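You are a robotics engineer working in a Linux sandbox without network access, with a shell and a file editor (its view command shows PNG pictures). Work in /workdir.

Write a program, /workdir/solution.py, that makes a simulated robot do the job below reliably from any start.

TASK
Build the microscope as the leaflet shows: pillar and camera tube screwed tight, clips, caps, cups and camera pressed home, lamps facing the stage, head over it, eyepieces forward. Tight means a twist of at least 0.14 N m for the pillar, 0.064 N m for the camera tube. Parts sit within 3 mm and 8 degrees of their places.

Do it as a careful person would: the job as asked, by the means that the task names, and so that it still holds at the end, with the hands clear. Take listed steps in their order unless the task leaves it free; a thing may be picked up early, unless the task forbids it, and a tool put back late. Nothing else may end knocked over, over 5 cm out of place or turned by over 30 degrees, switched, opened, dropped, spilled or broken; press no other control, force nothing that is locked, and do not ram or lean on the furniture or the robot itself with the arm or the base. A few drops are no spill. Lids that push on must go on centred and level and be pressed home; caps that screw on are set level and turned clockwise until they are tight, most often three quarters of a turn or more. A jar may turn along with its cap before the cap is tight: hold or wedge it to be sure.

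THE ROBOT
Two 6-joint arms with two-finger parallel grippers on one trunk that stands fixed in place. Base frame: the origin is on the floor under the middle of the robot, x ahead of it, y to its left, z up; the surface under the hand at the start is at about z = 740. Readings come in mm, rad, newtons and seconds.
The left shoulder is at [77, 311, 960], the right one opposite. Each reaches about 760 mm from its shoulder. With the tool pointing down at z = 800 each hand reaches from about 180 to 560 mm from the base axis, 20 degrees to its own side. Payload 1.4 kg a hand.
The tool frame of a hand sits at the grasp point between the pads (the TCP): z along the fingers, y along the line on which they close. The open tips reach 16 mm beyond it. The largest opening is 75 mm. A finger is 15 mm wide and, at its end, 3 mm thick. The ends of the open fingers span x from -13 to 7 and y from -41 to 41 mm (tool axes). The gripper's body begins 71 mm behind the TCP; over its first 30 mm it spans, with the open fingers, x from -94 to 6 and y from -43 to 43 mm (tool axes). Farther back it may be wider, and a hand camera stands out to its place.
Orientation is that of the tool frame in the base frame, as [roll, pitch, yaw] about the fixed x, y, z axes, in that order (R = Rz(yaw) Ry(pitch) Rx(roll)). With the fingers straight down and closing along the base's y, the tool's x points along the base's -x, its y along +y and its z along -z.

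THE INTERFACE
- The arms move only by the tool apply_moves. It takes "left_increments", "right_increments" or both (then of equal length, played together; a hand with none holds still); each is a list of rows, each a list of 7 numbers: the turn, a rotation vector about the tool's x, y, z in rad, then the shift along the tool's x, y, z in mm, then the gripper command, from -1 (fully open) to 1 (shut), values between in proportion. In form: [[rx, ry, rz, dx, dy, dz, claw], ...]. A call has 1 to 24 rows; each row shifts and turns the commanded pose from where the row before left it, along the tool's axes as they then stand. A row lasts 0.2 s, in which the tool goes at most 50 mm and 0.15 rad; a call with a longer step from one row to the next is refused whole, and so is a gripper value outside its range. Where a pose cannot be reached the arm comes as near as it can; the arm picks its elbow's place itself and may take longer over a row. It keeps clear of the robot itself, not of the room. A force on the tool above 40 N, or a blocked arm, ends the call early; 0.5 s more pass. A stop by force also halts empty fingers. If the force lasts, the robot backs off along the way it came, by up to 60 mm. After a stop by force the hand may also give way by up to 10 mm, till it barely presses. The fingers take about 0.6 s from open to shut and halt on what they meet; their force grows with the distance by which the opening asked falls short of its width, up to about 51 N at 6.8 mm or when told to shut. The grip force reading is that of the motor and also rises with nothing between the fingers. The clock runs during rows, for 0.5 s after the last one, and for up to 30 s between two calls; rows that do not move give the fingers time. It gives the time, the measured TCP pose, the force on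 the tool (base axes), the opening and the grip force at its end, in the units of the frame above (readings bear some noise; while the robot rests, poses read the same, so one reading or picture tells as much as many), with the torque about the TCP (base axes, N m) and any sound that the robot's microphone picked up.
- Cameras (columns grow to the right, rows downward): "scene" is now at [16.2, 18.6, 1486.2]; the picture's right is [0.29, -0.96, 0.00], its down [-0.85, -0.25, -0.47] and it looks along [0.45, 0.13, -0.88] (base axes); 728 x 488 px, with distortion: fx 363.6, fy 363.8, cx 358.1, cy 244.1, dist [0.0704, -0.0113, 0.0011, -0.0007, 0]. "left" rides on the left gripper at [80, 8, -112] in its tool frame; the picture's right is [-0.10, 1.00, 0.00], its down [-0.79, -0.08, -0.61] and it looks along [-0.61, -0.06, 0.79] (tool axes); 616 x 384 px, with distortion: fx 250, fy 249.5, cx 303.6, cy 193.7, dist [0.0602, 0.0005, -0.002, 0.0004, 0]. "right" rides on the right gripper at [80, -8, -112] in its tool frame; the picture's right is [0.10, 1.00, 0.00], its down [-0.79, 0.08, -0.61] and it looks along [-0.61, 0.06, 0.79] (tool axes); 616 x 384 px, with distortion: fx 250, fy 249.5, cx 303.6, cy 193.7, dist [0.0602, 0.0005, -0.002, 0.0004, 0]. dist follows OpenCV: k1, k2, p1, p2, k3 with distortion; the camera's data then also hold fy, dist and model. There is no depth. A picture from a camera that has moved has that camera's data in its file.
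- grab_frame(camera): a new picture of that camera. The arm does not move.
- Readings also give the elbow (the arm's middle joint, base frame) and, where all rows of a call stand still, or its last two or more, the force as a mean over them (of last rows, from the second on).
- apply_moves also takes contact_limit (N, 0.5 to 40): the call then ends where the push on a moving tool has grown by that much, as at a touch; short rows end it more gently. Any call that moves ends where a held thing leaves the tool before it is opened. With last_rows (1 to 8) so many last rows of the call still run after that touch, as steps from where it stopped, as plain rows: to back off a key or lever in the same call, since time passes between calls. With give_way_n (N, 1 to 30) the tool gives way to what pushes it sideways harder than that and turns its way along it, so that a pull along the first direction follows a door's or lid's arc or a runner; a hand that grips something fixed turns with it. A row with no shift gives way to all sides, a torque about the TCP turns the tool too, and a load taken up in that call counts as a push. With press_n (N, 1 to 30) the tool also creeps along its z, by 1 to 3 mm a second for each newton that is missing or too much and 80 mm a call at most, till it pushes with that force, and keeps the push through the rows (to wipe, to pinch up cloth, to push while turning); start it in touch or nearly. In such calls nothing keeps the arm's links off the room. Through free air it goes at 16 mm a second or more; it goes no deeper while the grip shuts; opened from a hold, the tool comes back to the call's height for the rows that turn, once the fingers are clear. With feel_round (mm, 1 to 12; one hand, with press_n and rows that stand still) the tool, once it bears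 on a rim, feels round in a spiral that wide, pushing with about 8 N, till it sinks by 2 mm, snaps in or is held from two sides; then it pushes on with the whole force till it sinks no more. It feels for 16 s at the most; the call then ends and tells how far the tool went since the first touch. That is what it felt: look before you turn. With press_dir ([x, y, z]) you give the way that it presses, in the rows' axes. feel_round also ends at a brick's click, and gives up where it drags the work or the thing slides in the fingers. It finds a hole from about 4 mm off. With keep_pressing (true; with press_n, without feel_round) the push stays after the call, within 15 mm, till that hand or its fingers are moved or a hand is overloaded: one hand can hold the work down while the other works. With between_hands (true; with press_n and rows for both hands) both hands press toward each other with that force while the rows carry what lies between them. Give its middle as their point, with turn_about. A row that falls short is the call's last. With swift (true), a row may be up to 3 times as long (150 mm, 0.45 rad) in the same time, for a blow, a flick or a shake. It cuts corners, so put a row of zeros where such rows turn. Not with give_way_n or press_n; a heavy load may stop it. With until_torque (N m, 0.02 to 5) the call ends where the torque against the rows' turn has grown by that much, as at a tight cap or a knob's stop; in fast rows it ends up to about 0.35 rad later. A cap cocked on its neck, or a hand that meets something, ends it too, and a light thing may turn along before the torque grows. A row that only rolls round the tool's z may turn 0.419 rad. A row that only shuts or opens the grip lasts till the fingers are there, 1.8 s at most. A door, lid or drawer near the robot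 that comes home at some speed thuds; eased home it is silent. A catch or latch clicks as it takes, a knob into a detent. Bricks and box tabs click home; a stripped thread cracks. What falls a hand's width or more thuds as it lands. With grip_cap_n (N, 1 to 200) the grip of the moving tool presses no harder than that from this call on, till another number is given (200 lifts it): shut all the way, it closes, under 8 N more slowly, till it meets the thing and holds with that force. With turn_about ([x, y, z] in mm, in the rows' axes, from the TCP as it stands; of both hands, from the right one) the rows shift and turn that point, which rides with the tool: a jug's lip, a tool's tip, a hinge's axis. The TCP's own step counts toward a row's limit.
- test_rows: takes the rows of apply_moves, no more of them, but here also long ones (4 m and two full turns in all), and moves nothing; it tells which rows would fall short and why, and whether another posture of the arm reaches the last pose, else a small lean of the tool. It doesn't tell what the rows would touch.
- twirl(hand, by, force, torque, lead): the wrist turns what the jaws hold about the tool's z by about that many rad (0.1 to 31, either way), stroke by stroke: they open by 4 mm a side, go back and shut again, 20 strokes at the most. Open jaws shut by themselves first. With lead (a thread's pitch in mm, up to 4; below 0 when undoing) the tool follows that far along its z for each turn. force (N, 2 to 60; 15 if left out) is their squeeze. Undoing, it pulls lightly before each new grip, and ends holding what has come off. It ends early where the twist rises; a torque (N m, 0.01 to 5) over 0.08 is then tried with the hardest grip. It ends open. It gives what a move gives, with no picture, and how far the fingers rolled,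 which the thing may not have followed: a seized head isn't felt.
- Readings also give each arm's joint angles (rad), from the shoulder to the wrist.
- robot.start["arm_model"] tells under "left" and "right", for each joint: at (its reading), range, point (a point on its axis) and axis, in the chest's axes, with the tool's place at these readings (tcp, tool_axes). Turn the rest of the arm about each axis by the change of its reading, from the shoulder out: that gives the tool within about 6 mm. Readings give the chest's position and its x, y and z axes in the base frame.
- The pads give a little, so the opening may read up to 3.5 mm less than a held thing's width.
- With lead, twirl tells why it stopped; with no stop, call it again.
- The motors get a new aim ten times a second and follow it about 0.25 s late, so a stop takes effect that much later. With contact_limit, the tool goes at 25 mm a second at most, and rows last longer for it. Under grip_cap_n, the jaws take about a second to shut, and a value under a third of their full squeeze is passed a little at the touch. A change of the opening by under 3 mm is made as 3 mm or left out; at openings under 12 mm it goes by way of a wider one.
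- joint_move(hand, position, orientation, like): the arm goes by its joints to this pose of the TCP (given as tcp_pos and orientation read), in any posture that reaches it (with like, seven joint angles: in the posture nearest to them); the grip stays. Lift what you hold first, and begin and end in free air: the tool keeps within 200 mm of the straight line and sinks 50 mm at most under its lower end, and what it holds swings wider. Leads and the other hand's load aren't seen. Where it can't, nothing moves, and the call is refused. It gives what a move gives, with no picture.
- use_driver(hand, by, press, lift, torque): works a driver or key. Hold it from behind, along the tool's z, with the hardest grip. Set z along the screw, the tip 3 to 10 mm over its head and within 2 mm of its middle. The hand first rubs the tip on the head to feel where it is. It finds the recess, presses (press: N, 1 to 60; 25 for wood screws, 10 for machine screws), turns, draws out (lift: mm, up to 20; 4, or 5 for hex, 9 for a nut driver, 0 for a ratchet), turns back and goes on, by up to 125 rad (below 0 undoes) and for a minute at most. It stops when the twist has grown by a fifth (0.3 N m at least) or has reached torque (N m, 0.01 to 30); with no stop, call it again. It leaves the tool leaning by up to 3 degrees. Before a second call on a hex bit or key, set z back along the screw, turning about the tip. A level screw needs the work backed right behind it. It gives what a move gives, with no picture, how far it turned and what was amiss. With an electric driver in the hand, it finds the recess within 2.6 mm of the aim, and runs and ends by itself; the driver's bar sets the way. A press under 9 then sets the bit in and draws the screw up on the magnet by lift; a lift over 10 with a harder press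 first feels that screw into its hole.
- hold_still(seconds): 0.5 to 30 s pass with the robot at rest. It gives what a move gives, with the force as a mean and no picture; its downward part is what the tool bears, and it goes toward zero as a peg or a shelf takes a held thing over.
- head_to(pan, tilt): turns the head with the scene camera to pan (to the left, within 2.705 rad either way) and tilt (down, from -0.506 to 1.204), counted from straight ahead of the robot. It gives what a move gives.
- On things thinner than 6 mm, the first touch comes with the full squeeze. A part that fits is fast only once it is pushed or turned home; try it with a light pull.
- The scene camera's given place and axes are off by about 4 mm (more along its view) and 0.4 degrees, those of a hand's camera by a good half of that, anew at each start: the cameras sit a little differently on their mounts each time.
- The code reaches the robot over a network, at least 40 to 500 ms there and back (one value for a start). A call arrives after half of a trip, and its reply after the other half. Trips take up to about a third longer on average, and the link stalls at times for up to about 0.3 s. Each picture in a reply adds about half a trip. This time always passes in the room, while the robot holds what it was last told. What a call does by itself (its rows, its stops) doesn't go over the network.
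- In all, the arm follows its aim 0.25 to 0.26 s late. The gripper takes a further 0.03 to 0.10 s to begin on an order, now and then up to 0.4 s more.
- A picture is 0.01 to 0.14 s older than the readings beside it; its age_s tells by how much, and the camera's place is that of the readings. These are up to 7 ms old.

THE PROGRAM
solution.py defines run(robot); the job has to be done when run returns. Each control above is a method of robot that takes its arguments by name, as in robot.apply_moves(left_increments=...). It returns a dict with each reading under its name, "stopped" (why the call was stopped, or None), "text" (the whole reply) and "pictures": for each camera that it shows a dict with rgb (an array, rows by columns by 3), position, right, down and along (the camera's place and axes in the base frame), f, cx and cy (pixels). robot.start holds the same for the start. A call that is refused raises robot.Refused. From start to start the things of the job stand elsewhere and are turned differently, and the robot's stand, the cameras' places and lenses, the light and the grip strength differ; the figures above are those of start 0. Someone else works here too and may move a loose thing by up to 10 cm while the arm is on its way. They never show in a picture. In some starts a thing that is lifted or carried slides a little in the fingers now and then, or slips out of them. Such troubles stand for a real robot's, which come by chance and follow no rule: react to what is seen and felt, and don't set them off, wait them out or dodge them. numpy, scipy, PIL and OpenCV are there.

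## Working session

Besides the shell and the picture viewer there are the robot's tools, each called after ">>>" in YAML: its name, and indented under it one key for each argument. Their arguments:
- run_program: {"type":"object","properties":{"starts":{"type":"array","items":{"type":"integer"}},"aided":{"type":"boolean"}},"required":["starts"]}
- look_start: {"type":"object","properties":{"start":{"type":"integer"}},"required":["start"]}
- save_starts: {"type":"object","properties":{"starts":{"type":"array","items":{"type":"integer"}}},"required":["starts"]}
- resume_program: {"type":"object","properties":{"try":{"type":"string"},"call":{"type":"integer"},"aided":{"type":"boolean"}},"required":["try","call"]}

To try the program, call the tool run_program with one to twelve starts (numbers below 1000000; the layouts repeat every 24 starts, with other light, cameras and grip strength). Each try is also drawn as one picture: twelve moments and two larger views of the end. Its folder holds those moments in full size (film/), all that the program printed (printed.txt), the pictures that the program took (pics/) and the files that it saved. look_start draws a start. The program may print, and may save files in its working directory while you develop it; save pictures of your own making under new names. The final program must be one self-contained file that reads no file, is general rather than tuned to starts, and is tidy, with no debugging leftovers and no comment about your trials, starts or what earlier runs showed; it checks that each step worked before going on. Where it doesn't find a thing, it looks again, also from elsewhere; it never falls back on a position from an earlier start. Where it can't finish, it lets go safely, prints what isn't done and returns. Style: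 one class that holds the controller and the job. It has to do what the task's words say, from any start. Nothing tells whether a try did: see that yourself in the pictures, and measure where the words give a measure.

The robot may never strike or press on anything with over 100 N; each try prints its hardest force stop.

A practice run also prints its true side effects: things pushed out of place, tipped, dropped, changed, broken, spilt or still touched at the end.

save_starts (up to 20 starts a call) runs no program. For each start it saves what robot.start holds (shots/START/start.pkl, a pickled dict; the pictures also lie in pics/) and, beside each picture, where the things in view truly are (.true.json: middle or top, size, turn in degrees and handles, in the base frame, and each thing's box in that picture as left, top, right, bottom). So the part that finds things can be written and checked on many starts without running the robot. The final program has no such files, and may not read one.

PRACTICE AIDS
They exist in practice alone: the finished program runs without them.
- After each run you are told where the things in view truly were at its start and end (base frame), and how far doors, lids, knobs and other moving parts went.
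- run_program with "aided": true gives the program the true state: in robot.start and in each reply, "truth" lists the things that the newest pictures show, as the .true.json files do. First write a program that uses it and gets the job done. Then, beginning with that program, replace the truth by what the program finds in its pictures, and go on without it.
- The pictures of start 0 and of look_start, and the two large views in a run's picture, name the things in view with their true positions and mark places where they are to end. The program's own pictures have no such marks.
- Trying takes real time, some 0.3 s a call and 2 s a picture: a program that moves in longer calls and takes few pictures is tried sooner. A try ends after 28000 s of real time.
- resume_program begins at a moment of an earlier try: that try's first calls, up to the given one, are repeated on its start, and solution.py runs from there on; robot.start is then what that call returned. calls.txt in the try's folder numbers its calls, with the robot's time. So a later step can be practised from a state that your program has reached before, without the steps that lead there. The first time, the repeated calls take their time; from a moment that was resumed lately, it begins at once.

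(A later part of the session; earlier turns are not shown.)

```bash
cd /workdir; ls; wc -l src/*.py
```

```text
bak
dev
pics
runs
shots
solution.py
src
start0
tmp
   103 src/a_geometry.py
   175 src/b_shapes.py
    95 src/c_parts.py
   190 src/d_picture.py
   130 src/e_kinematics.py
   236 src/f_belief.py
   132 src/g_grips.py
   316 src/h_space.py
   288 src/i_finder.py
   225 src/k_control.py
   162 src/l_seeing.py
   526 src/m_job.py
  2578 total
```

```bash
cd /workdir; cp -r src bak/src_0020; cat src/a_geometry.py src/c_parts.py src/e_kinematics.py
```

```text
import contextlib
import functools
import math
from types import SimpleNamespace

import cv2
import numpy as np
from scipy.ndimage import map_coordinates
from scipy.sparse.csgraph import dijkstra
from scipy.spatial import ConvexHull
from scipy.spatial.distance import cdist
from scipy.spatial.transform import Rotation

X, Y, Z = np.eye(3)
DEG = math.pi / 180


# ---------------------------------------------------------------- rigid motions (mm, rad)

def unit(v):
    v = np.asarray(v, float)
    return v / np.maximum(np.linalg.norm(v, axis=-1, keepdims=True), 1e-12)


def cross(a, b):
    a, b = np.asarray(a), np.asarray(b)
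    return a[..., [1, 2, 0]] * b[..., [2, 0, 1]] - a[..., [2, 0, 1]] * b[..., [1, 2, 0]]


def rot(vector):
    return cv2.Rodrigues(np.array(vector, float))[0]


def rotvec(matrix):
    r = matrix[:3, :3]
    v = np.array([r[2, 1] - r[1, 2], r[0, 2] - r[2, 0], r[1, 0] - r[0, 1]]) / 2
    sine, cosine = math.sqrt(v @ v), (r[0, 0] + r[1, 1] + r[2, 2] - 1) / 2
    if cosine < -0.99:
        return Rotation.from_matrix(r).as_rotvec()
    return v * (math.atan2(sine, cosine) / sine) if sine > 1e-12 else v


def frame(place=(0, 0, 0), axes=None):
    pose = np.eye(4)
    pose[:3, 3] = place
    if axes is not None:
        pose[:3, :3] = axes
    return pose


def inverse(pose):
    return frame(-pose[:3, :3].T @ pose[:3, 3], pose[:3, :3].T)


def apply(pose, points):
    return np.asarray(points, float) @ pose[:3, :3].T + pose[:3, 3]


def shifted(pose, by):
    return frame(pose[:3, 3] + by, pose[:3, :3])


def turned(pose, vector, about):
    r = rot(vector)
    return frame(about + r @ (pose[:3, 3] - about), r @ pose[:3, :3])


def nudged(pose, step):
    """The pose shifted by step[:3] and turned in place by step[3:], both in the outer frame's axes."""
    return frame(pose[:3, 3] + step[:3], rot(step[3:]) @ pose[:3, :3])


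def difference(pose, other):
    """The step that nudges other onto pose."""
    return np.concatenate([pose[:3, 3] - other[:3, 3], rotvec(pose[:3, :3] @ other[:3, :3].T)])


def lever(arm):
    """Maps a step at one point to the same motion at a point that lies by arm from it."""
    m = np.eye(6)
    m[:3, 3:] = [[0, arm[2], -arm[1]], [-arm[2], 0, arm[0]], [arm[1], -arm[0], 0]]
    return m


def swing(a, b):
    """The shortest turn from direction a to direction b, as a rotation vector."""
    axis = cross(unit(a), unit(b))
    return unit(axis) * math.atan2(np.linalg.norm(axis), unit(a) @ unit(b))


def angle(a, b):
    return math.acos(min(1.0, max(-1.0, unit(a) @ unit(b))))


def square(axes):
    u, _, v = np.linalg.svd(axes)
    return u @ v


def wrap(a):
    return (a + math.pi) % (2 * math.pi) - math.pi


# ---------------------------------------------------------------- the kit

DECK = 22.0
TUBE_AXIS = np.array([0, -math.sin(30 * DEG), math.cos(30 * DEG)])


def ring(inner, outer, height, material, at=(0, 0, 0)):
    return lathe([(r, z, material) for r, z in ((inner, 0), (outer, 0), (outer, height), (inner, height), (inner, 0))], at)


def socket(x, y, mouth, bore):
    section = [(0, 0), (mouth, 0), (mouth, DECK), (bore, DECK - 2), (bore, DECK - 10), (0, DECK - 10)]
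    return lathe([(r, z, BLACK) for r, z in section], (x, y, 0))


def post(x, y, radius, bore, height):
    return lathe([(0, 0, TRAY), (radius, 0, TRAY), (radius, height, TRAY), (bore, height, TRAY), (bore, 6, TRAY),
                  (0, 6, TRAY)], (x, y, 0))


SOCKETS = [(x, 10, 4.4, 2.2) for x in (-22, 22)] + [(x, 22, 6.4, 4.2) for x in (-64, 64)]
GOOSENECK = [(0, 0, 24.5), (0, -0.3, 45.6), (0, -6, 56.7), (0, -20.7, 61.1)]
SHAPES = {
    "base": Shape(
        block((-85, -110, 0), (85, 110, DECK), WHITE), *(socket(*s) for s in SOCKETS),
        lathe([(0, 0, WHITE), (30.3, 0, WHITE), (30.3, DECK, BLACK), (30.2, DECK - 3.5, BLACK), (20.1, DECK - 3.5, WHITE),
               (20.1, DECK - 6.5, WHITE), (13.8, DECK - 6.5, CREAM), (0, DECK - 6.5, CREAM)], (0, -30, 0)),
        lathe([(0, DECK, WHITE), (18, DECK, WHITE), (18, 30, WHITE), (4.2, 30, METAL), (4.2, 40.5, METAL), (0, 40.5, METAL)],
              (0, 75, 0)),
        bores=[s[:3] for s in SOCKETS] + [(0, -30, 30.2)]),
    "filter": Shape(rod((0, 0, 0), (0, 0, 3), 20, BLUE)),
    "plate": Shape(rod((0, 0, 0), (0, 0, 5), 30, BLACK)),
    "clip": Shape(
        lathe([(r, z, METAL) for r, z in ((0, -8), (1.2, -8), (1.9, -6.5), (1.9, 0), (5.5, 0), (5.5, 13.5), (4.5, 14.5),
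                                          (0, 14.5))]),
        block((-4.2, -38.8, 2.2), (4.2, -4.5, 3.2), METAL), spacing=1.5),
    "lamp": Shape(
        lathe([(0, -11, METAL), (3, -11, METAL), (4, -9.5, METAL), (4, 0, BLACK), (7.3, 0, BLACK), (7.3, 20.5, BLACK),
               (5.2, 24.5, BLACK), (0, 24.5, BLACK)]),
        *(rod(a, b, 2.4, METAL) for a, b in zip(GOOSENECK, GOOSENECK[1:])),
        lathe([(0, 0, BLACK), (4.8, 0, BLACK), (8.5, 6.4, BLACK), (8.5, 20.5, BLACK), (7.3, 20.5, CREAM), (0, 20.5, CREAM)],
              (0, -15.2, 59.7), (0, -math.cos(32 * DEG), -math.sin(32 * DEG))), spacing=2),
    "pillar": Shape(lathe([(r, z, METAL) for r, z in ((0, 13), (4.3, 13), (4.3, 0), (11, 0), (11, 148.8), (9, 150.8),
                                                      (7.2, 150.8), (7.2, 158), (0, 158))])),
    "sleeve": Shape(ring(11.5, 16, 70, BLACK)),
    "arm": Shape(
        ring(11.8, 22.2, 46, WHITE), ring(27, 34.2, 17.5, WHITE, (0, -105.5, 0)),
        block((-17, -58.5, 0), (17, -14, 46), WHITE, 1), block((-15, -76.5, 0), (15, -56, 17.6), WHITE, 1),
        *(lathe([(0, 17, BLACK), (14.35, 17, BLACK), (14.35, 31, BLACK), (13.3, 32, BLACK), (0, 32, BLACK)],
                (0, -39.4, 26.7), way * X) for way in (1, -1))),
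    "cap": Shape(lathe([(r, z, BLACK) for r, z in ((0, 8), (7.3, 8), (7.3, 0), (13, 0), (13, 12.2), (11.1, 16), (0, 16))]),
                 spacing=2),
    "head": Shape(
        lathe([(0, -33, BLACK), (20.5, -33, BLACK), (25, -23, BLACK), (25, 0, WHITE), (32, 0, WHITE), (32, 6, WHITE),
               (29.4, 11, BLACK), (29.4, 23, WHITE), (29.4, 27.4, WHITE), (0, 27.4, WHITE)]),
        block((-28, -26, 27.4), (28, 32, 61), WHITE, 3), block((-45, -56.5, 30), (45, -20.5, 56.5), WHITE, 3),
        lathe([(0, 61, METAL), (10, 61, METAL), (10, 67.5, METAL), (7.2, 67.5, BLACK), (0, 67.5, BLACK)], (0, 8, 0)),
        *(lathe([(r, z, BLACK) for r, z in ((0, -42), (15, -42), (15, 0), (12, 0), (12, -21), (0, -21))],
                (x, -56.4, 82.7), TUBE_AXIS) for x in (-28, 28))),
    "tube": Shape(lathe([(0, 10, BLACK), (10, 10, METAL), (10, 0, METAL), (15, 0, METAL), (15, 13.4, BLACK),
                         (15, 27.1, METAL), (15, 32.1, METAL), (14, 33.1, METAL), (10.2, 33.1, BLACK), (10.2, 39.3, BLACK),
                         (0, 39.3, BLACK)]), spacing=2),
    "camera": Shape(
        block((-19, -19, 6), (19, 19, 36), BLUE, 2.3), ring(10.4, 15, 6, BLACK), rod((0, 0, 35), (0, 0, 36.1), 9, BLACK),
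        spacing=2),
    "eyepiece": Shape(lathe([(0, -19.5, METAL), (11.3, -19.5, METAL), (11.3, 0, BLACK), (14.5, 0, BLACK), (14.5, 23.3, BLACK),
                             (12.5, 23.3, BLACK), (12.5, 26.4, BLACK), (11.2, 27.9, BLACK), (10.2, 27.9, WHITE),
                             (7.1, 27.9, BLACK), (0, 27.9, BLACK)]), spacing=2),
    "cup": Shape(lathe([(r, z, BLACK) for r, z in ((12.4, 0), (15.8, 0), (16.9, 13.5), (12.4, 13.5), (10, 6), (12.4, 5),
                                                   (12.4, 0))]), spacing=2),
    "wide tray": Shape(
        block((-120, -70, 0), (180, 70, 4.5), TRAY), rod((0, 0, 4.5), (0, 0, 14), 15, TRAY),
        rod((-80, 0, 4.5), (-80, 0, 14), 12, TRAY), post(71, 12, 7, 3, 19), post(116, 12, 7, 3, 19),
        post(159, 52, 9.5, 4.6, 21), post(159, -27, 9.5, 4.6, 21), spacing=4),
    "small tray": Shape(block((-170, -68, 0), (40, 52, 4.5), TRAY), ring(26, 32, 42, TRAY, (-100, 0, 0)), spacing=4),
    "leaflet": Shape(solid([(x, y, z) for x, z in ((0, 0), (190, 243), (196, 240), (196, 0)) for y in (-218, 218)], NOTHING), spacing=10),
}
WEIGHTS = {"head": 0.35, "pillar": 0.15, "arm": 0.15}


def finger(way):
    cuts = [[(x, way * y, z) for x in (7.5, back) for y in (inner, outer)] for z, back, inner, outer in FINGER_SECTIONS]
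    return Shape(solid(cuts[0] + cuts[1], HAND), solid(cuts[1] + cuts[2], HAND), solid(sum(cuts[2:], []), HAND), spacing=2)


FINGER_SECTIONS = [(16.2, -3, 0, 3), (-9, -24, 0.1, 6.8), (-36, -58, 2.3, 18.1), (-50, -93, 3.5, 24), (-68, -93, 4.5, 24)]
FINGERS = {way: finger(way) for way in (1, -1)}
GRIPPER = Shape(block((-94, -52, -101), (6, 52, -71), NOTHING), block((-2, -64, -72), (9, 64, -59), NOTHING),
                rod((-44, 0, -100), (-44, 0, -200), 38, NOTHING), block((-10, -14, -140), (98, 14, -127), NOTHING), spacing=50)
LINKS = [Shape(rod((0, 0, -45), (0, 0, length + 45), 52, NOTHING), spacing=50) for length in (264, 252, 74)]
BENCH = Shape(block((0, -600, 0), (1100, -45, 25), NOTHING), block((450, -600, 0), (1100, -60, 120), NOTHING), spacing=50)
TRUNK = Shape(block((-200, -405, 815), (157, 405, 897), NOTHING), rod((0, 0, 897), (0, 0, 1400), 35, NOTHING),
              *(rod((60, y, 897), (60, y, 1000), 55, NOTHING) for y in (300, -300)), spacing=50)


# ---------------------------------------------------------------- the arms' build

SIDE = {"left": 1, "right": -1}
UPPER_ARM, FOREARM, WRIST, REACH = 264.0, np.array([-60.0, 0, 245.0]), 74.0, np.array([44.0, 0, 166.3])
JOINT_LOW = np.array([-2.5, -1.53, 0.035, -1.535, -1.535, -2.059])
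JOINT_HIGH = np.array([2.5, 2.05, 3.05, 1.535, 1.535, 2.059])
MASSES = np.array([1.2, 0.9, 0.45, 0.4, 0.75])


def spin(axis, angles):
    """Rotation matrices about coordinate axis 0, 1 or 2, for any array of angles."""
    angles = np.asarray(angles, float)
    m = np.zeros(angles.shape + (3, 3))
    i, j = (axis + 1) % 3, (axis + 2) % 3
    m[..., axis, axis] = 1
    m[..., i, i] = m[..., j, j] = np.cos(angles)
    m[..., j, i] = np.sin(angles)
    m[..., i, j] = -m[..., j, i]
    return m


def frames(places, axes):
    poses = np.zeros(np.broadcast_shapes(np.shape(places)[:-1], np.shape(axes)[:-2]) + (4, 4))
    poses[..., :3, :3], poses[..., :3, 3], poses[..., 3, 3] = axes, places, 1
    return poses


def spread(poses, points):
    """Points given in a frame, placed at each of an array of poses."""
    return points @ np.swapaxes(poses[..., :3, :3], -1, -2) + poses[..., None, :3, 3]


def shoulder(hand):
    return np.array([60.0, 300.0 * SIDE[hand], 960.0])


def skeleton(hand, joints):
    """The tool's pose, and a point on each joint's axis with that axis; for any array of postures."""
    a = np.asarray(joints, float)
    foot = spin(2, a[..., 0])
    upper, fore, wrist = (foot @ spin(1, a[..., 1:n].sum(-1)) for n in (2, 3, 4))
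    tool = wrist @ spin(0, a[..., 4]) @ spin(2, a[..., 5])
    steps = [shoulder(hand) + 0 * foot[..., 0], 20 * foot[..., 0], UPPER_ARM * upper[..., 2], fore @ FOREARM,
             WRIST * wrist[..., 2], 0 * foot[..., 0]]
    points = np.cumsum(np.stack(steps, -2), -2)
    axes = np.stack([foot[..., 2], foot[..., 1], foot[..., 1], foot[..., 1], wrist[..., 0], tool[..., 2]], -2)
    return frames(points[..., 5, :] + tool @ REACH, tool), points, axes


def forward(hand, joints):
    return skeleton(hand, joints)[0]


def backward(hand, poses):
    """The elbow-up posture for any array of tool poses; out of reach, the elbow's angle leaves its range."""
    axes = poses[..., :3, :3]
    w = poses[..., :3, 3] - axes @ REACH - shoulder(hand)
    yaw = np.arctan2(w[..., 1], w[..., 0])
    r = spin(2, -yaw) @ axes
    pitch = (np.arctan2(r[..., 0, 2], r[..., 2, 2]) + math.pi / 2) % (2 * math.pi) - math.pi / 2
    out, up = np.hypot(w[..., 0], w[..., 1]) - 20 - WRIST * np.sin(pitch), w[..., 2] - WRIST * np.cos(pitch)
    fore = np.linalg.norm(FOREARM)
    cosine = (out ** 2 + up ** 2 - UPPER_ARM ** 2 - fore ** 2) / (2 * UPPER_ARM * fore)
    bend = np.arccos(np.clip(cosine, -1, 1))
    lift = np.arctan2(out, up) - np.arctan2(fore * np.sin(bend), UPPER_ARM + fore * np.cos(bend))
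    elbow = bend - math.atan2(FOREARM[0], FOREARM[2])
    return np.stack([yaw, lift, elbow - 3 * np.maximum(cosine - 1, 0), pitch - lift - elbow,
                     -np.arcsin(np.clip(r[..., 1, 2], -1, 1)), np.arctan2(r[..., 1, 0], r[..., 1, 1])], -1)


def slack(joints):
    """How far a posture is from the nearest joint limit or from a stretched elbow."""
    room = np.minimum(joints - JOINT_LOW, JOINT_HIGH - joints)
    room[..., 2] = np.minimum(room[..., 2], (joints[..., 2] - 0.33) / 2.5)
    return room.min(-1)


def jacobian(hand, joints, point=None):
    """The step of the tool, taken at a point, for a turn of each joint."""
    tool, points, axes = skeleton(hand, joints)
    return np.vstack([cross(axes, (tool[:3, 3] if point is None else point) - points).T, axes.T])


def burden(hand, joints, load=0.0):
    """The torque in N m that the arm's own weight and a load in kg put on each joint."""
    tool, points, axes = skeleton(hand, joints)
    middles = np.vstack([(points[1:4] + points[2:5]) / 2, points[5], apply(tool, [-30, 0, -90]), tool[:3, 3]])
    weights = -9.81e-3 * np.append(MASSES, load)[:, None] * Z
    return np.array([axes[j] @ cross(middles - points[j], weights)[max(j - 1, 0):].sum(0) for j in range(6)])


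def tool_pose(reply, hand):
    return frame(reply[hand + "_tcp_pos"], Rotation.from_euler("xyz", reply[hand + "_orientation"]).as_matrix())


def joint_angles(reply, hand):
    yaw, lift, _, elbow, pitch, swivel, roll = reply[hand + "_joint angles"]
    return np.array([yaw, lift, elbow, pitch, swivel - math.pi / 2, roll]) * np.where([1, 0, 0, 0, 1, 1], -SIDE[hand], 1)


def gripper_balls():
    """Balls that fill a gripper: x, y, z in the tool's frame, radius, and the share of the opening that adds to y."""
    balls, sections = [], np.array(FINGER_SECTIONS[::-1]).T
    for z in (14.7, 11, 6.5, 1, -6, -15, -26, -40, -57):
        back, inner, outer = (np.interp(z, sections[0], values) for values in sections[1:])
        r = (outer - inner) / 2
        for x in np.linspace(back + r, 7.5 - r, int((7.5 - back - 2 * r) / (2 * r + 1.5)) + 2):
            balls += [(x, way * (inner + r), z, r, way / 2) for way in (1, -1)]
    balls += [(x, way * 23, z, 5, way / 2) for x in (-89, 3) for z in (-52, -63) for way in (1, -1)]
    balls += [(x, y, -86, 17, 0) for x in (-79, -56, -32, -9) for y in (-28, 0, 28)]
    balls += [(x, y, -72, 6, 0) for x in (-89, 1) for y in (-39, -13, 13, 39)]
    balls += [(-44, 0, -125, 38, 0), (-44, 0, -166, 44, 0), (5, 0, -122, 16, 0), (32, 0, -124, 14, 0), (58, 0, -124, 14, 0),
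              (84, 0, -124, 22, 0)]
    return np.array(balls)


BALLS = gripper_balls()
LINK_BALLS = [(1, 0.6, 42), (1, 1.0, 48), (2, 0.25, 46), (2, 0.5, 40), (2, 0.75, 38), (2, 1.0, 44), (3, 0.5, 42)]
RADII = np.concatenate([BALLS[:, 3], [r for _, _, r in LINK_BALLS], [42]])


def balls(hand, joints, width):
    """The middles of the balls that fill the gripper and the arm, for any array of postures."""
    tool, points, axes = skeleton(hand, joints)
    inside = BALLS[:, :3] + np.asarray(width, float)[..., None, None] * BALLS[:, 4:] * Y
    links = [points[..., j, :] * (1 - f) + points[..., j + 1, :] * f for j, f, _ in LINK_BALLS]
    motor = points[..., 4, :] - 42 * axes[..., 4, :]
    return np.concatenate([spread(tool, inside), np.stack(links + [motor], -2)], -2)
```

```bash
cd /workdir; cat src/k_control.py src/l_seeing.py
```

```text
# ---------------------------------------------------------------- the controller and the job

STIFFNESS = np.array([80, 78, 80, 20, 10, 10.0])
FRICTION = np.array([4.3, 4.3, 4.3, 5.5, 6, 6.5]) * 1e-3
PECKS = [np.zeros(2)] + [r * np.array([math.cos(a), math.sin(a)]) for r, count in ((1.4, 6), (2.7, 11))
                         for a in np.arange(count) * 2 * math.pi / count * (1 + 4 * (count == 11))]
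SQUEEZE = {"filter": 12, "plate": 15, "cap": 35, "cup": 28, "eyepiece": 30, "sleeve": 25, "tube": 30}
SCREWS = {"pillar": SimpleNamespace(squeeze=35, press=2, twist=0.21, strokes=1, turns=4, lead=1.5, last=200 * DEG),
          "tube": SimpleNamespace(squeeze=16, press=6, twist=0.15, strokes=2, turns=3, lead=1.0, last=50 * DEG)}
ASKEW = {"clip": 4 * DEG, "lamp": 4 * DEG, "arm": 0.9 * DEG, "head": 2 * DEG, "camera": 5.5 * DEG}


class Trouble(Exception):
    """A step has not worked."""


class Builder:
    """Builds the microscope."""

    def __init__(self, robot):
        self.robot, self.belief = robot, Belief()
        self.aim = {hand: tool_pose(robot.start, hand) for hand in SIDE}
        self.claw = {hand: -1.0 for hand in SIDE}
        self.drift = {hand: 20 for hand in SIDE}
        self.steps, self.heard, self.missing = leaflet_steps(), [], []
        self.random, self.setbacks = np.random.default_rng(0), (Trouble, robot.Refused, np.linalg.LinAlgError)
        self.take(robot.start)

    # ------------------------------------------------------------ moving the arms

    def take(self, reply):
        self.reply = reply
        self.heard += [line for line in reply["text"].splitlines() if line.startswith("heard")]
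        for hand in SIDE:
            self.belief.take_reading(hand, joint_angles(reply, hand), reply[hand + "_width"])

    def play(self, hand, aims, **options):
        """Commands one posture after another, counted as the joints read."""
        rows, last = [], self.aim[hand]
        for aim in forward(hand, aims):
            step = difference(aim, last)
            count = int(max(np.linalg.norm(step[:3]) / 48, np.linalg.norm(step[3:]) / 0.14)) + 1
            rows += [nudged(last, step * (i + 1) / count) for i in range(count)]
            last = aim
        for first in range(0, len(rows), 24):
            poses = [self.aim[hand]] + rows[first:first + 24]
            steps = [inverse(a) @ b for a, b in zip(poses, poses[1:])]
            increments = [[*rotvec(step).tolist(), *step[:3, 3].tolist(), self.claw[hand]] for step in steps]
            self.take(self.robot.apply_moves(**{hand + "_increments": increments}, **options))
            self.aim[hand], self.drift[hand] = poses[-1], self.drift[hand] + 1
            if self.reply["stopped"] or "commanded pose" in self.reply["text"]:
                self.aim[hand], self.belief.push[hand] = tool_pose(self.reply, hand), np.zeros(6)
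                self.drift[hand] += 20
                if "left the tool" in self.reply["text"]:
                    self.gripped = np.inf
                raise Trouble(f"the {hand} arm stopped: {self.reply['stopped'] or 'out of reach'}")

    def lead(self, hand, read):
        """By how much the command has to lead an arm's joints for its load."""
        return (burden(hand, read) - burden(hand, read, self.belief.load(hand))) / STIFFNESS

    def friction(self, hand, read):
        """By how much friction holds an arm's joints back from their command."""
        return FRICTION + 0.08 * np.abs(self.belief.torques(hand, read)) / STIFFNESS

    def follow(self, hand, path, speed=36):
        """Eases the joints through these readings, with the command ahead by what friction will hold back."""
        start, friction = self.belief.read[hand], self.friction(hand, path[-1])
        path = np.vstack([start, path])
        path = np.vstack([start] + [np.linspace(a, b, 2 + int(np.abs(b - a).max() / 0.1))[1:] for a, b in zip(path, path[1:])])
        tools = forward(hand, path)
        steps = np.array([difference(b, a) for a, b in zip(tools, tools[1:])])
        far = np.maximum(np.linalg.norm(steps[:, :3], axis=1), 330 * np.linalg.norm(steps[:, 3:], axis=1)) + 1e-6
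        rows = far.sum() / speed
        count = math.ceil(min(rows + 5, 4 + 6 * rows))
        tick = np.arange(count) + 1.0
        pace = np.minimum(1, np.minimum(tick / 3, ((count + 1 - tick) / 5) ** 1.6))
        marks, along = np.cumsum(pace) / pace.sum() * far.sum(), np.append(0, np.cumsum(far))
        wanted = np.column_stack([np.interp(marks, along, joint) for joint in path.T])
        lead, end_lead = self.lead(hand, start), self.lead(hand, path[-1])
        lag = backward(hand, self.aim[hand]) - start - lead - self.belief.push[hand] / STIFFNESS
        way, aims = np.clip(lag / friction, -1, 1), []
        for i, (before, row) in enumerate(zip(np.vstack([start, wanted]), wanted)):
            coming = wanted[min(i + 2, count - 1)] - before
            way = np.where(np.abs(coming) > 0.0015, np.clip(way + np.sign(coming), -1, 1), way)
            aims.append(row + lead + (end_lead - lead) * marks[i] / marks[-1] + friction * way)
        self.belief.push[hand] = np.zeros(6)
        self.play(hand, np.array(aims))

    def reading(self, hand, tool):
        """What an arm's joints read when its tool truly has this pose."""
        joints = backward(hand, inverse(self.belief.foot(hand)) @ tool)
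        return joints - self.belief.bend(hand, joints - self.belief.bend(hand, joints))

    def load(self, hand):
        part = self.belief.held(hand)
        return part and (part.shape, part.pose)

    def anchor(self, hand):
        """Commands the present pose outright now and then, since a long chain of increments drifts."""
        belief, aim = self.belief, self.aim[hand]
        if self.drift[hand] > 12 and min(Space(belief, hand).clearance(belief.posture(hand), belief.width[hand], self.load(hand))) > 8:
            with contextlib.suppress(self.robot.Refused):
                self.take(self.robot.joint_move(hand=hand, position=aim[:3, 3].tolist(), like=list(self.reply[hand + "_joint angles"]),
                                                orientation=Rotation.from_matrix(aim[:3, :3]).as_euler("xyz").tolist()))
                self.drift[hand] = 0

    def travel(self, hand, posture):
        """Goes to a posture by a way that is free."""
        belief = self.belief
        route = Space(belief, hand).route(belief.posture(hand), posture, belief.width[hand], self.load(hand))
        if route is None:
            raise Trouble(f"the {hand} arm finds no free way")
        self.anchor(hand)
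        self.follow(hand, [joints - belief.bend(hand, joints) for joints in route], 36 if belief.held(hand) is None else 28)
        self.anchor(hand)

    def go(self, hand, tool):
        self.travel(hand, Space(self.belief, hand).postures(tool))

    def slide(self, hand, tool, speed=8):
        """Takes the tool to a pose along a straight line."""
        start = self.belief.pose(hand)
        step = difference(tool, start)
        shares = np.linspace(0, 1, 2 + int(np.linalg.norm(step[:3]) / 15))[1:]
        path = np.array([self.reading(hand, nudged(start, share * step)) for share in shares])
        if slack(path).min() < -0.02:
            raise Trouble(f"the {hand} arm cannot reach")
        self.follow(hand, path, speed)

    def withdraw(self, hand, *steps):
        """Shifts the tool by the first of these steps, or of their halves, that the arm reaches and that leaves most room."""
        belief, space = self.belief, Space(self.belief, hand)
        tools = np.array([[shifted(belief.pose(hand), share * scale * step) for share in (0.25, 0.5, 1)]
                          for scale in (1, 0.5) for step in steps])
        postures = space.postures(tools)
        room = np.minimum(*space.clearance(postures, belief.width[hand], self.load(hand)))
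        merit = np.minimum(room.min(1), 0) + 0.05 * np.minimum(room[:, -1], 10) - 0.4 * np.arange(len(tools))
        self.slide(hand, tools[(merit - 100 * (space.slack(postures).min(1) < 0)).argmax(), -1], 12)

    def settle(self, hand, tool, point=None, loose=None, tolerance=0.8):
        """Brings a point that rides with the tool to where it is at this pose, less exactly along the loose direction.

        The last millimetres are left to the wrist, and to the joints that friction lets go on the way they went."""
        point = tool[:3, 3] if point is None else point
        weigh, strain = np.eye(6) * [1, 1, 1, 55, 55, 55], 0
        if loose is not None:
            weigh[:3, :3] -= 0.8 * np.outer(loose, loose)
        for _ in range(9 if loose is None else 14):
            read, friction = self.belief.read[hand], self.friction(hand, self.belief.read[hand])
            moves = weigh @ both(self.belief.foot(hand)) @ lever(point - tool[:3, 3]) @ jacobian(hand, self.belief.posture(hand))
            miss = weigh @ lever(point - tool[:3, 3]) @ difference(tool, self.belief.pose(hand))
            if np.linalg.norm(miss[:3]) < tolerance and np.linalg.norm(miss[3:]) < 1.1 * tolerance:
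                break
            aim = backward(hand, self.aim[hand])
            strain = strain + miss[:3]
            if np.linalg.norm(strain) > 24:
                break
            way = np.clip((aim - read - self.lead(hand, read)) / friction, -1, 1)
            jump = np.linalg.norm(moves, axis=0) * friction * 0.2
            choices = []
            for free in (np.array([*arm, 1, 1, 1], bool) for arm in np.ndindex(2, 2, 2)):
                turn = np.zeros(6)
                turn[free] = np.linalg.lstsq(moves[:, free], miss, rcond=None)[0]
                risk = (jump * free * np.where(turn * way > 0, 0.7, 1.5))
                choices.append((np.sum((moves @ turn - miss) ** 2) + risk @ risk, turn))
            turn = min(choices, key=lambda choice: choice[0])[1]
            turn *= np.abs(turn) * np.linalg.norm(moves, axis=0) > 0.25
            back = friction * (np.sign(turn) * np.maximum(0.6 - way * np.sign(turn), 0) - 0.8 * way * (turn == 0))
            self.play(hand, aim + np.outer([0.6, 1, 1, 1], back) + np.outer([0.1, 0.45, 0.75, 0.9], turn))
        return (lever(point - tool[:3, 3]) @ difference(tool, self.belief.pose(hand)))

    def fall(self, hand, point):
        """The step of a point that rides with the tool when the shoulder alone lowers it by a radian."""
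        return self.belief.foot(hand)[:3, :3] @ jacobian(hand, self.belief.posture(hand), apply(inverse(self.belief.foot(hand)), point))[:3, 1]

    def dip(self, hand, point, axis, depth):
        """Moves a point that rides with the tool against an axis by the shoulder alone, which makes for a sure path.

        Friction holds the other joints. If the point meets something, it bears on it with a few newtons."""
        read, aim = self.belief.read[hand], backward(hand, self.aim[hand])
        inside, rest, way = apply(inverse(self.belief.pose(hand)), point), read + self.lead(hand, read), np.sign(depth)
        end = rest[1] + way * self.friction(hand, read)[1] - depth / (self.fall(hand, point) @ axis)
        aims = np.tile((aim + rest) / 2, (4, 1))
        for extra in (0, 0.005, 0.010, 0.016):
            aims[:, 1] = np.linspace(backward(hand, self.aim[hand])[1], end + way * extra, 5)[1:]
            self.play(hand, aims)
            if way * ((point - apply(self.belief.pose(hand), inside)) @ axis - depth) > -0.6:
                break

    def bear(self, hand, path, point, forces, **options):
        """Runs through tool poses while a point that rides with the tool pushes with these forces, one for each."""
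        belief = self.belief
        inside, aims, last, way = apply(inverse(belief.pose(hand)), point), [], belief.read[hand], np.zeros(6)
        belief.push[hand] = np.zeros(6)
        for tool, force in zip(path, np.broadcast_to(forces, (len(path), 3))):
            read = self.reading(hand, tool)
            push = jacobian(hand, read, apply(forward(hand, read), inside))[:3].T @ force * 1e-3
            way = np.where(np.abs(read - last) > 0.002, np.sign(read - last), way) * bool(aims)
            way[1] = way[1] or 0.8 * np.clip(push[1] / 0.5, -1, 1)
            give = 1 / STIFFNESS + belief.errors[belief.span(hand, FLEX)]
            aims.append(read + self.lead(hand, read) + push * give + way * self.friction(hand, read))
            last = read
        belief.push[hand] = push
        self.play(hand, np.array(aims), **options)

    def twist(self, hand, pose):
        """The torque in N m that a tool gives about the z axis of a pose."""
        arm = (self.belief.pose(hand)[:3, 3] - pose[:3, 3]) * 1e-3
        return -(self.reply[hand + "_wrist_torque"] + cross(arm, self.reply[hand + "_wrist_force"])) @ pose[:3, 2]

    def open(self, hand, width):
        self.claw[hand] = 1 - 2 * min(width, 75) / 75
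        if abs(self.belief.width[hand] - min(width, 75)) > 1.5:
            self.play(hand, np.tile(backward(hand, self.aim[hand]), (3, 1)))

    def shut(self, hand, force):
        self.claw[hand] = 1.0
        self.play(hand, np.tile(backward(hand, self.aim[hand]), (3, 1)), grip_cap_n=force)
        return self.belief.width[hand]

    def park(self, hand):
        if np.abs(self.belief.read[hand] - PARK).max() > 0.2:
            self.travel(hand, PARK)

    # ------------------------------------------------------------ looking

    def look(self, name, *first, slides=True):
        """Takes a picture and fits all that it shows, these things first. Gives each thing's share of found edges."""
        belief = self.belief
        picture = Picture(self.robot.grab_frame(camera=name)["pictures"][name])
        self.view = View(belief, name, picture)
        for finger in (0, 1) if name in SIDE and not belief.held(name) else ():
            belief.observe(name, picture, finger)
        order = sorted(belief.things, key=lambda thing: (thing.kind != "base", "tray" in thing.kind, -thing.shape.radius))
        order = [*first, *(thing for thing in order if thing.kind != "leaflet" and thing not in first)]
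        squashed = [part for part in belief.of("cup") if part.holder in SIDE and belief.width[part.holder] < 30]
        for part in first:
            if part.holder in SIDE and slides and part not in squashed:
                self.check_grip(part)
        return {thing: None if thing.lost or thing in squashed else belief.observe(name, picture, thing) for thing in order}

    def refit(self, thing, guesses, least):
        """Moves a thing to where the last picture shows it, if one of these guesses at how far it may have moved
        (a covariance, and by how much more of its edges have to be found) leads to a better fit."""
        belief, view = self.belief, self.view
        still = belief.observe(view.name, view.picture, thing, extra=np.zeros((6, 6)))
        for wide, gain in guesses if still else ():
            share, step = belief.observe(view.name, view.picture, thing, extra=wide) or (0, None)
            if share > max(still[0] + gain, least):
                self.note("MOVED", thing.kind, still[0], share, step)
                belief.loosen(thing, wide / 2, step)
                return True
        return False

    def check_grip(self, part):
        """Follows a held part if the last picture shows that it has slid or turned between the pads."""
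        belief, small = self.belief, part.shape.radius < 45
        belief.loosen(part, belief.in_grip(part, (0.2, 0.05, 0.2), 0.25))
        self.refit(part, [(belief.in_grip(part, (2 * n, 0.2, 2 * n), (0.5, 4 * n + 4 * small, 0.5)), 0.05 + 0.025 * n)
                          for n in (1, 3)], 0.45)

    def review(self, hand, *targets, wide=True):
        """Checks before a close move that the loose things still lie where they lay."""
        belief = self.belief
        for name in ("scene", hand) if wide else (hand,):
            shares = self.look(name, *targets * (name == hand))
            self.note("review", name, [shares[thing] for thing in targets])
            for thing, share in shares.items():
                close = name == hand and thing in targets
                if thing.holder is not None or share is None or share > (0.5 if close else 0.35):
                    continue
                guesses = [(doubt((6, 6, 0.5), (2, 2, 12)), 0.2), (doubt(6, 12), 0.25)]
                if close and self.refit(thing, guesses, 0.55):
                    belief.observe(name, self.view.picture, thing)
                elif lacks(belief, name, self.view.picture, thing):
                    self.lose(thing)
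                    raise Trouble(f"the {thing.kind} has been moved")
        return shares[targets[0]]

    def lose(self, thing):
        """From now on a thing has to be looked for, first where it was last."""
        thing.clues = [apply(self.belief.pose(thing), thing.shape.middle) * [1, 1, 0] + TABLE * Z]
        self.belief.place(thing, NOWHERE)

    def vantage(self, hand, targets, distance, rises=(35, 90), avoid=()):
        """Brings a hand's camera to where it sees some points from about this far, across the lines of sight to avoid.

        Gives its line of sight, or None if there is no such place."""
        belief, count, targets = self.belief, 6000, np.reshape(targets, (-1, 3))
        space, random = Space(belief, hand), self.random
        far, rise = distance * random.uniform(0.8, 1.9, count), random.uniform(*rises, count) * DEG
        sight = spin(2, random.uniform(-math.pi, math.pi, count)) @ spin(1, math.pi / 2 + rise)
        axes = sight @ spin(2, random.uniform(-math.pi, math.pi, count)) @ spin(1, random.uniform(5, 25, count) * DEG)
        eyes = targets.mean(0) - far[:, None] * sight[..., 2]
        postures = space.postures(frames(eyes - axes @ [80, 0, -112], axes))
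        merit = -np.abs(np.log(far / distance)) * 3 - 0.15 * np.linalg.norm(postures - belief.posture(hand), axis=1)
        if len(avoid):
            merit -= 2.5 * ((sight[..., 2] @ np.transpose(avoid)) ** 2).max(1)
        order = np.argsort(-merit)
        order = order[space.slack(postures[order]) > 0.12]
        if len(order):
            order = order[np.minimum(*space.clearance(postures[order], belief.width[hand], self.load(hand))) > 22]
        scene = [solid for solid in belief.scene(OTHER[hand]) if solid[0].distance(apply(inverse(solid[1]), targets)).min() > 3]
        for i in order[:60]:
            blocked = cast(scene, frame(eyes[i]), unit(targets - eyes[i]))[0] < np.linalg.norm(targets - eyes[i], axis=1) - 8
            merit[i] -= 4 * np.mean(blocked)
        for i in sorted(order[:60], key=lambda i: -merit[i])[:5]:
            if space.route(belief.posture(hand), postures[i], belief.width[hand], self.load(hand)):
                self.travel(hand, postures[i])
                return sight[i, :, 2]
        return None

    def tour(self, views, spots, distance):
        """Adds a view of each hand's spots to the views, from a side that they do not yet show it from."""
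        belief = self.belief
        belief.floor = TABLE + max([0] + [thing.shape.high[2] - thing.shape.low[2] + 10 for thing in belief.things if thing.lost])
        try:
            for hand in SIDE:
                for spot in spots[hand]:
                    sights = [spot - view.picture.read[:3, 3] for view in views]
                    known = [unit(sight) for sight in sights if np.linalg.norm(sight) < 1.5 * distance]
                    if self.vantage(hand, spot, distance, (45, 90), known) is not None:
                        self.look(hand)
                        views.append(self.view)
                self.park(hand)
        finally:
            belief.floor = TABLE

    def sweep(self, views, things, *merits):
        """Places those of these things that are lost, the plainest first."""
        belief, arms = self.belief, self.belief.arms()
        for least in merits:
            lost = [thing for thing in things if thing.lost]
            for view in views if lost else ():
                view.prepare(belief)
            belief.recall(arms)
            for thing in lost:
                merit = find(belief, views, thing, least)
                self.note("find", thing.kind, least, merit, not thing.lost, thing.sure)

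    def search(self, everywhere):
        """Looks for the lost things, from afar near their last places or everywhere, then closely where it is in doubt."""
        belief, lost = self.belief, [thing for thing in self.belief.things if thing.lost]
        for hand in SIDE:
            self.park(hand)
        self.look("scene")
        views, scene, base = [self.view], self.view.picture, belief.of("base")[0]
        self.sweep(views, belief.of("base", "wide tray", "small tray"), 0.6)
        spots = self.shared([clue for thing in lost for clue in thing.clues[:1] * 3])
        (near, right), (_, left) = belief.mat
        for hand, edge in (("left", left - 150), ("right", right + 150)) if everywhere else ():
            middle = np.append(belief.mat.mean(0), TABLE) if base.lost else base.pose[:3, 3]
            inner = (edge + middle[1]) / 2 + 45 * SIDE[hand]
            grid = [(near + 370, inner), (near + 370, edge), (near + 110, edge), (near + 110, inner)]
            spots[hand] = [middle, middle + 30 * unit([-2, SIDE[hand], 0]), *(np.append(spot, TABLE) for spot in grid),
                           middle - 150 * X, middle]
        self.tour(views, spots, 280)
        if everywhere:
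            belief.mat = find_mat(scene, belief.camera("scene", scene)[0])[0]
        self.sweep(views, lost, 1.15, 0.95, 0.75)
        doubtful = [thing for thing in lost if thing.kind in HANDLES and (thing.lost or not thing.sure or thing.kind in ("clip", "lamp"))]
        self.tour(views, self.shared([clue for thing in doubtful for clue in thing.clues[:1 + thing.lost] * 2]), 150)
        for thing in doubtful:
            belief.place(thing, NOWHERE)
        self.sweep(views, lost, 1.15, 0.95, 0.75)

    @staticmethod
    def shared(spots):
        """Shares spots out to the hands on whose side they lie."""
        return {hand: [spot for spot in spots if SIDE[hand] * spot[1] >= 0] for hand in SIDE}

    def survey(self):
        """Parks the arms and finds the mat and the leaflet."""
        belief = self.belief
        for hand in SIDE:
            self.follow(hand, [PARK])
        for _ in range(3):
            self.look("scene")
            picture = self.view.picture
            belief.mat, whole = find_mat(picture, picture.read)
            if whole:
                break
            sight = np.append(belief.mat.mean(0), TABLE) - picture.read[:3, 3]
            self.take(self.robot.head_to(pan=math.atan2(sight[1], sight[0]), tilt=min(angle(sight, Z) - math.pi / 2, 1.2)))
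        belief.place(belief.of("leaflet")[0], find_leaflet(picture, picture.read, belief.mat))
```

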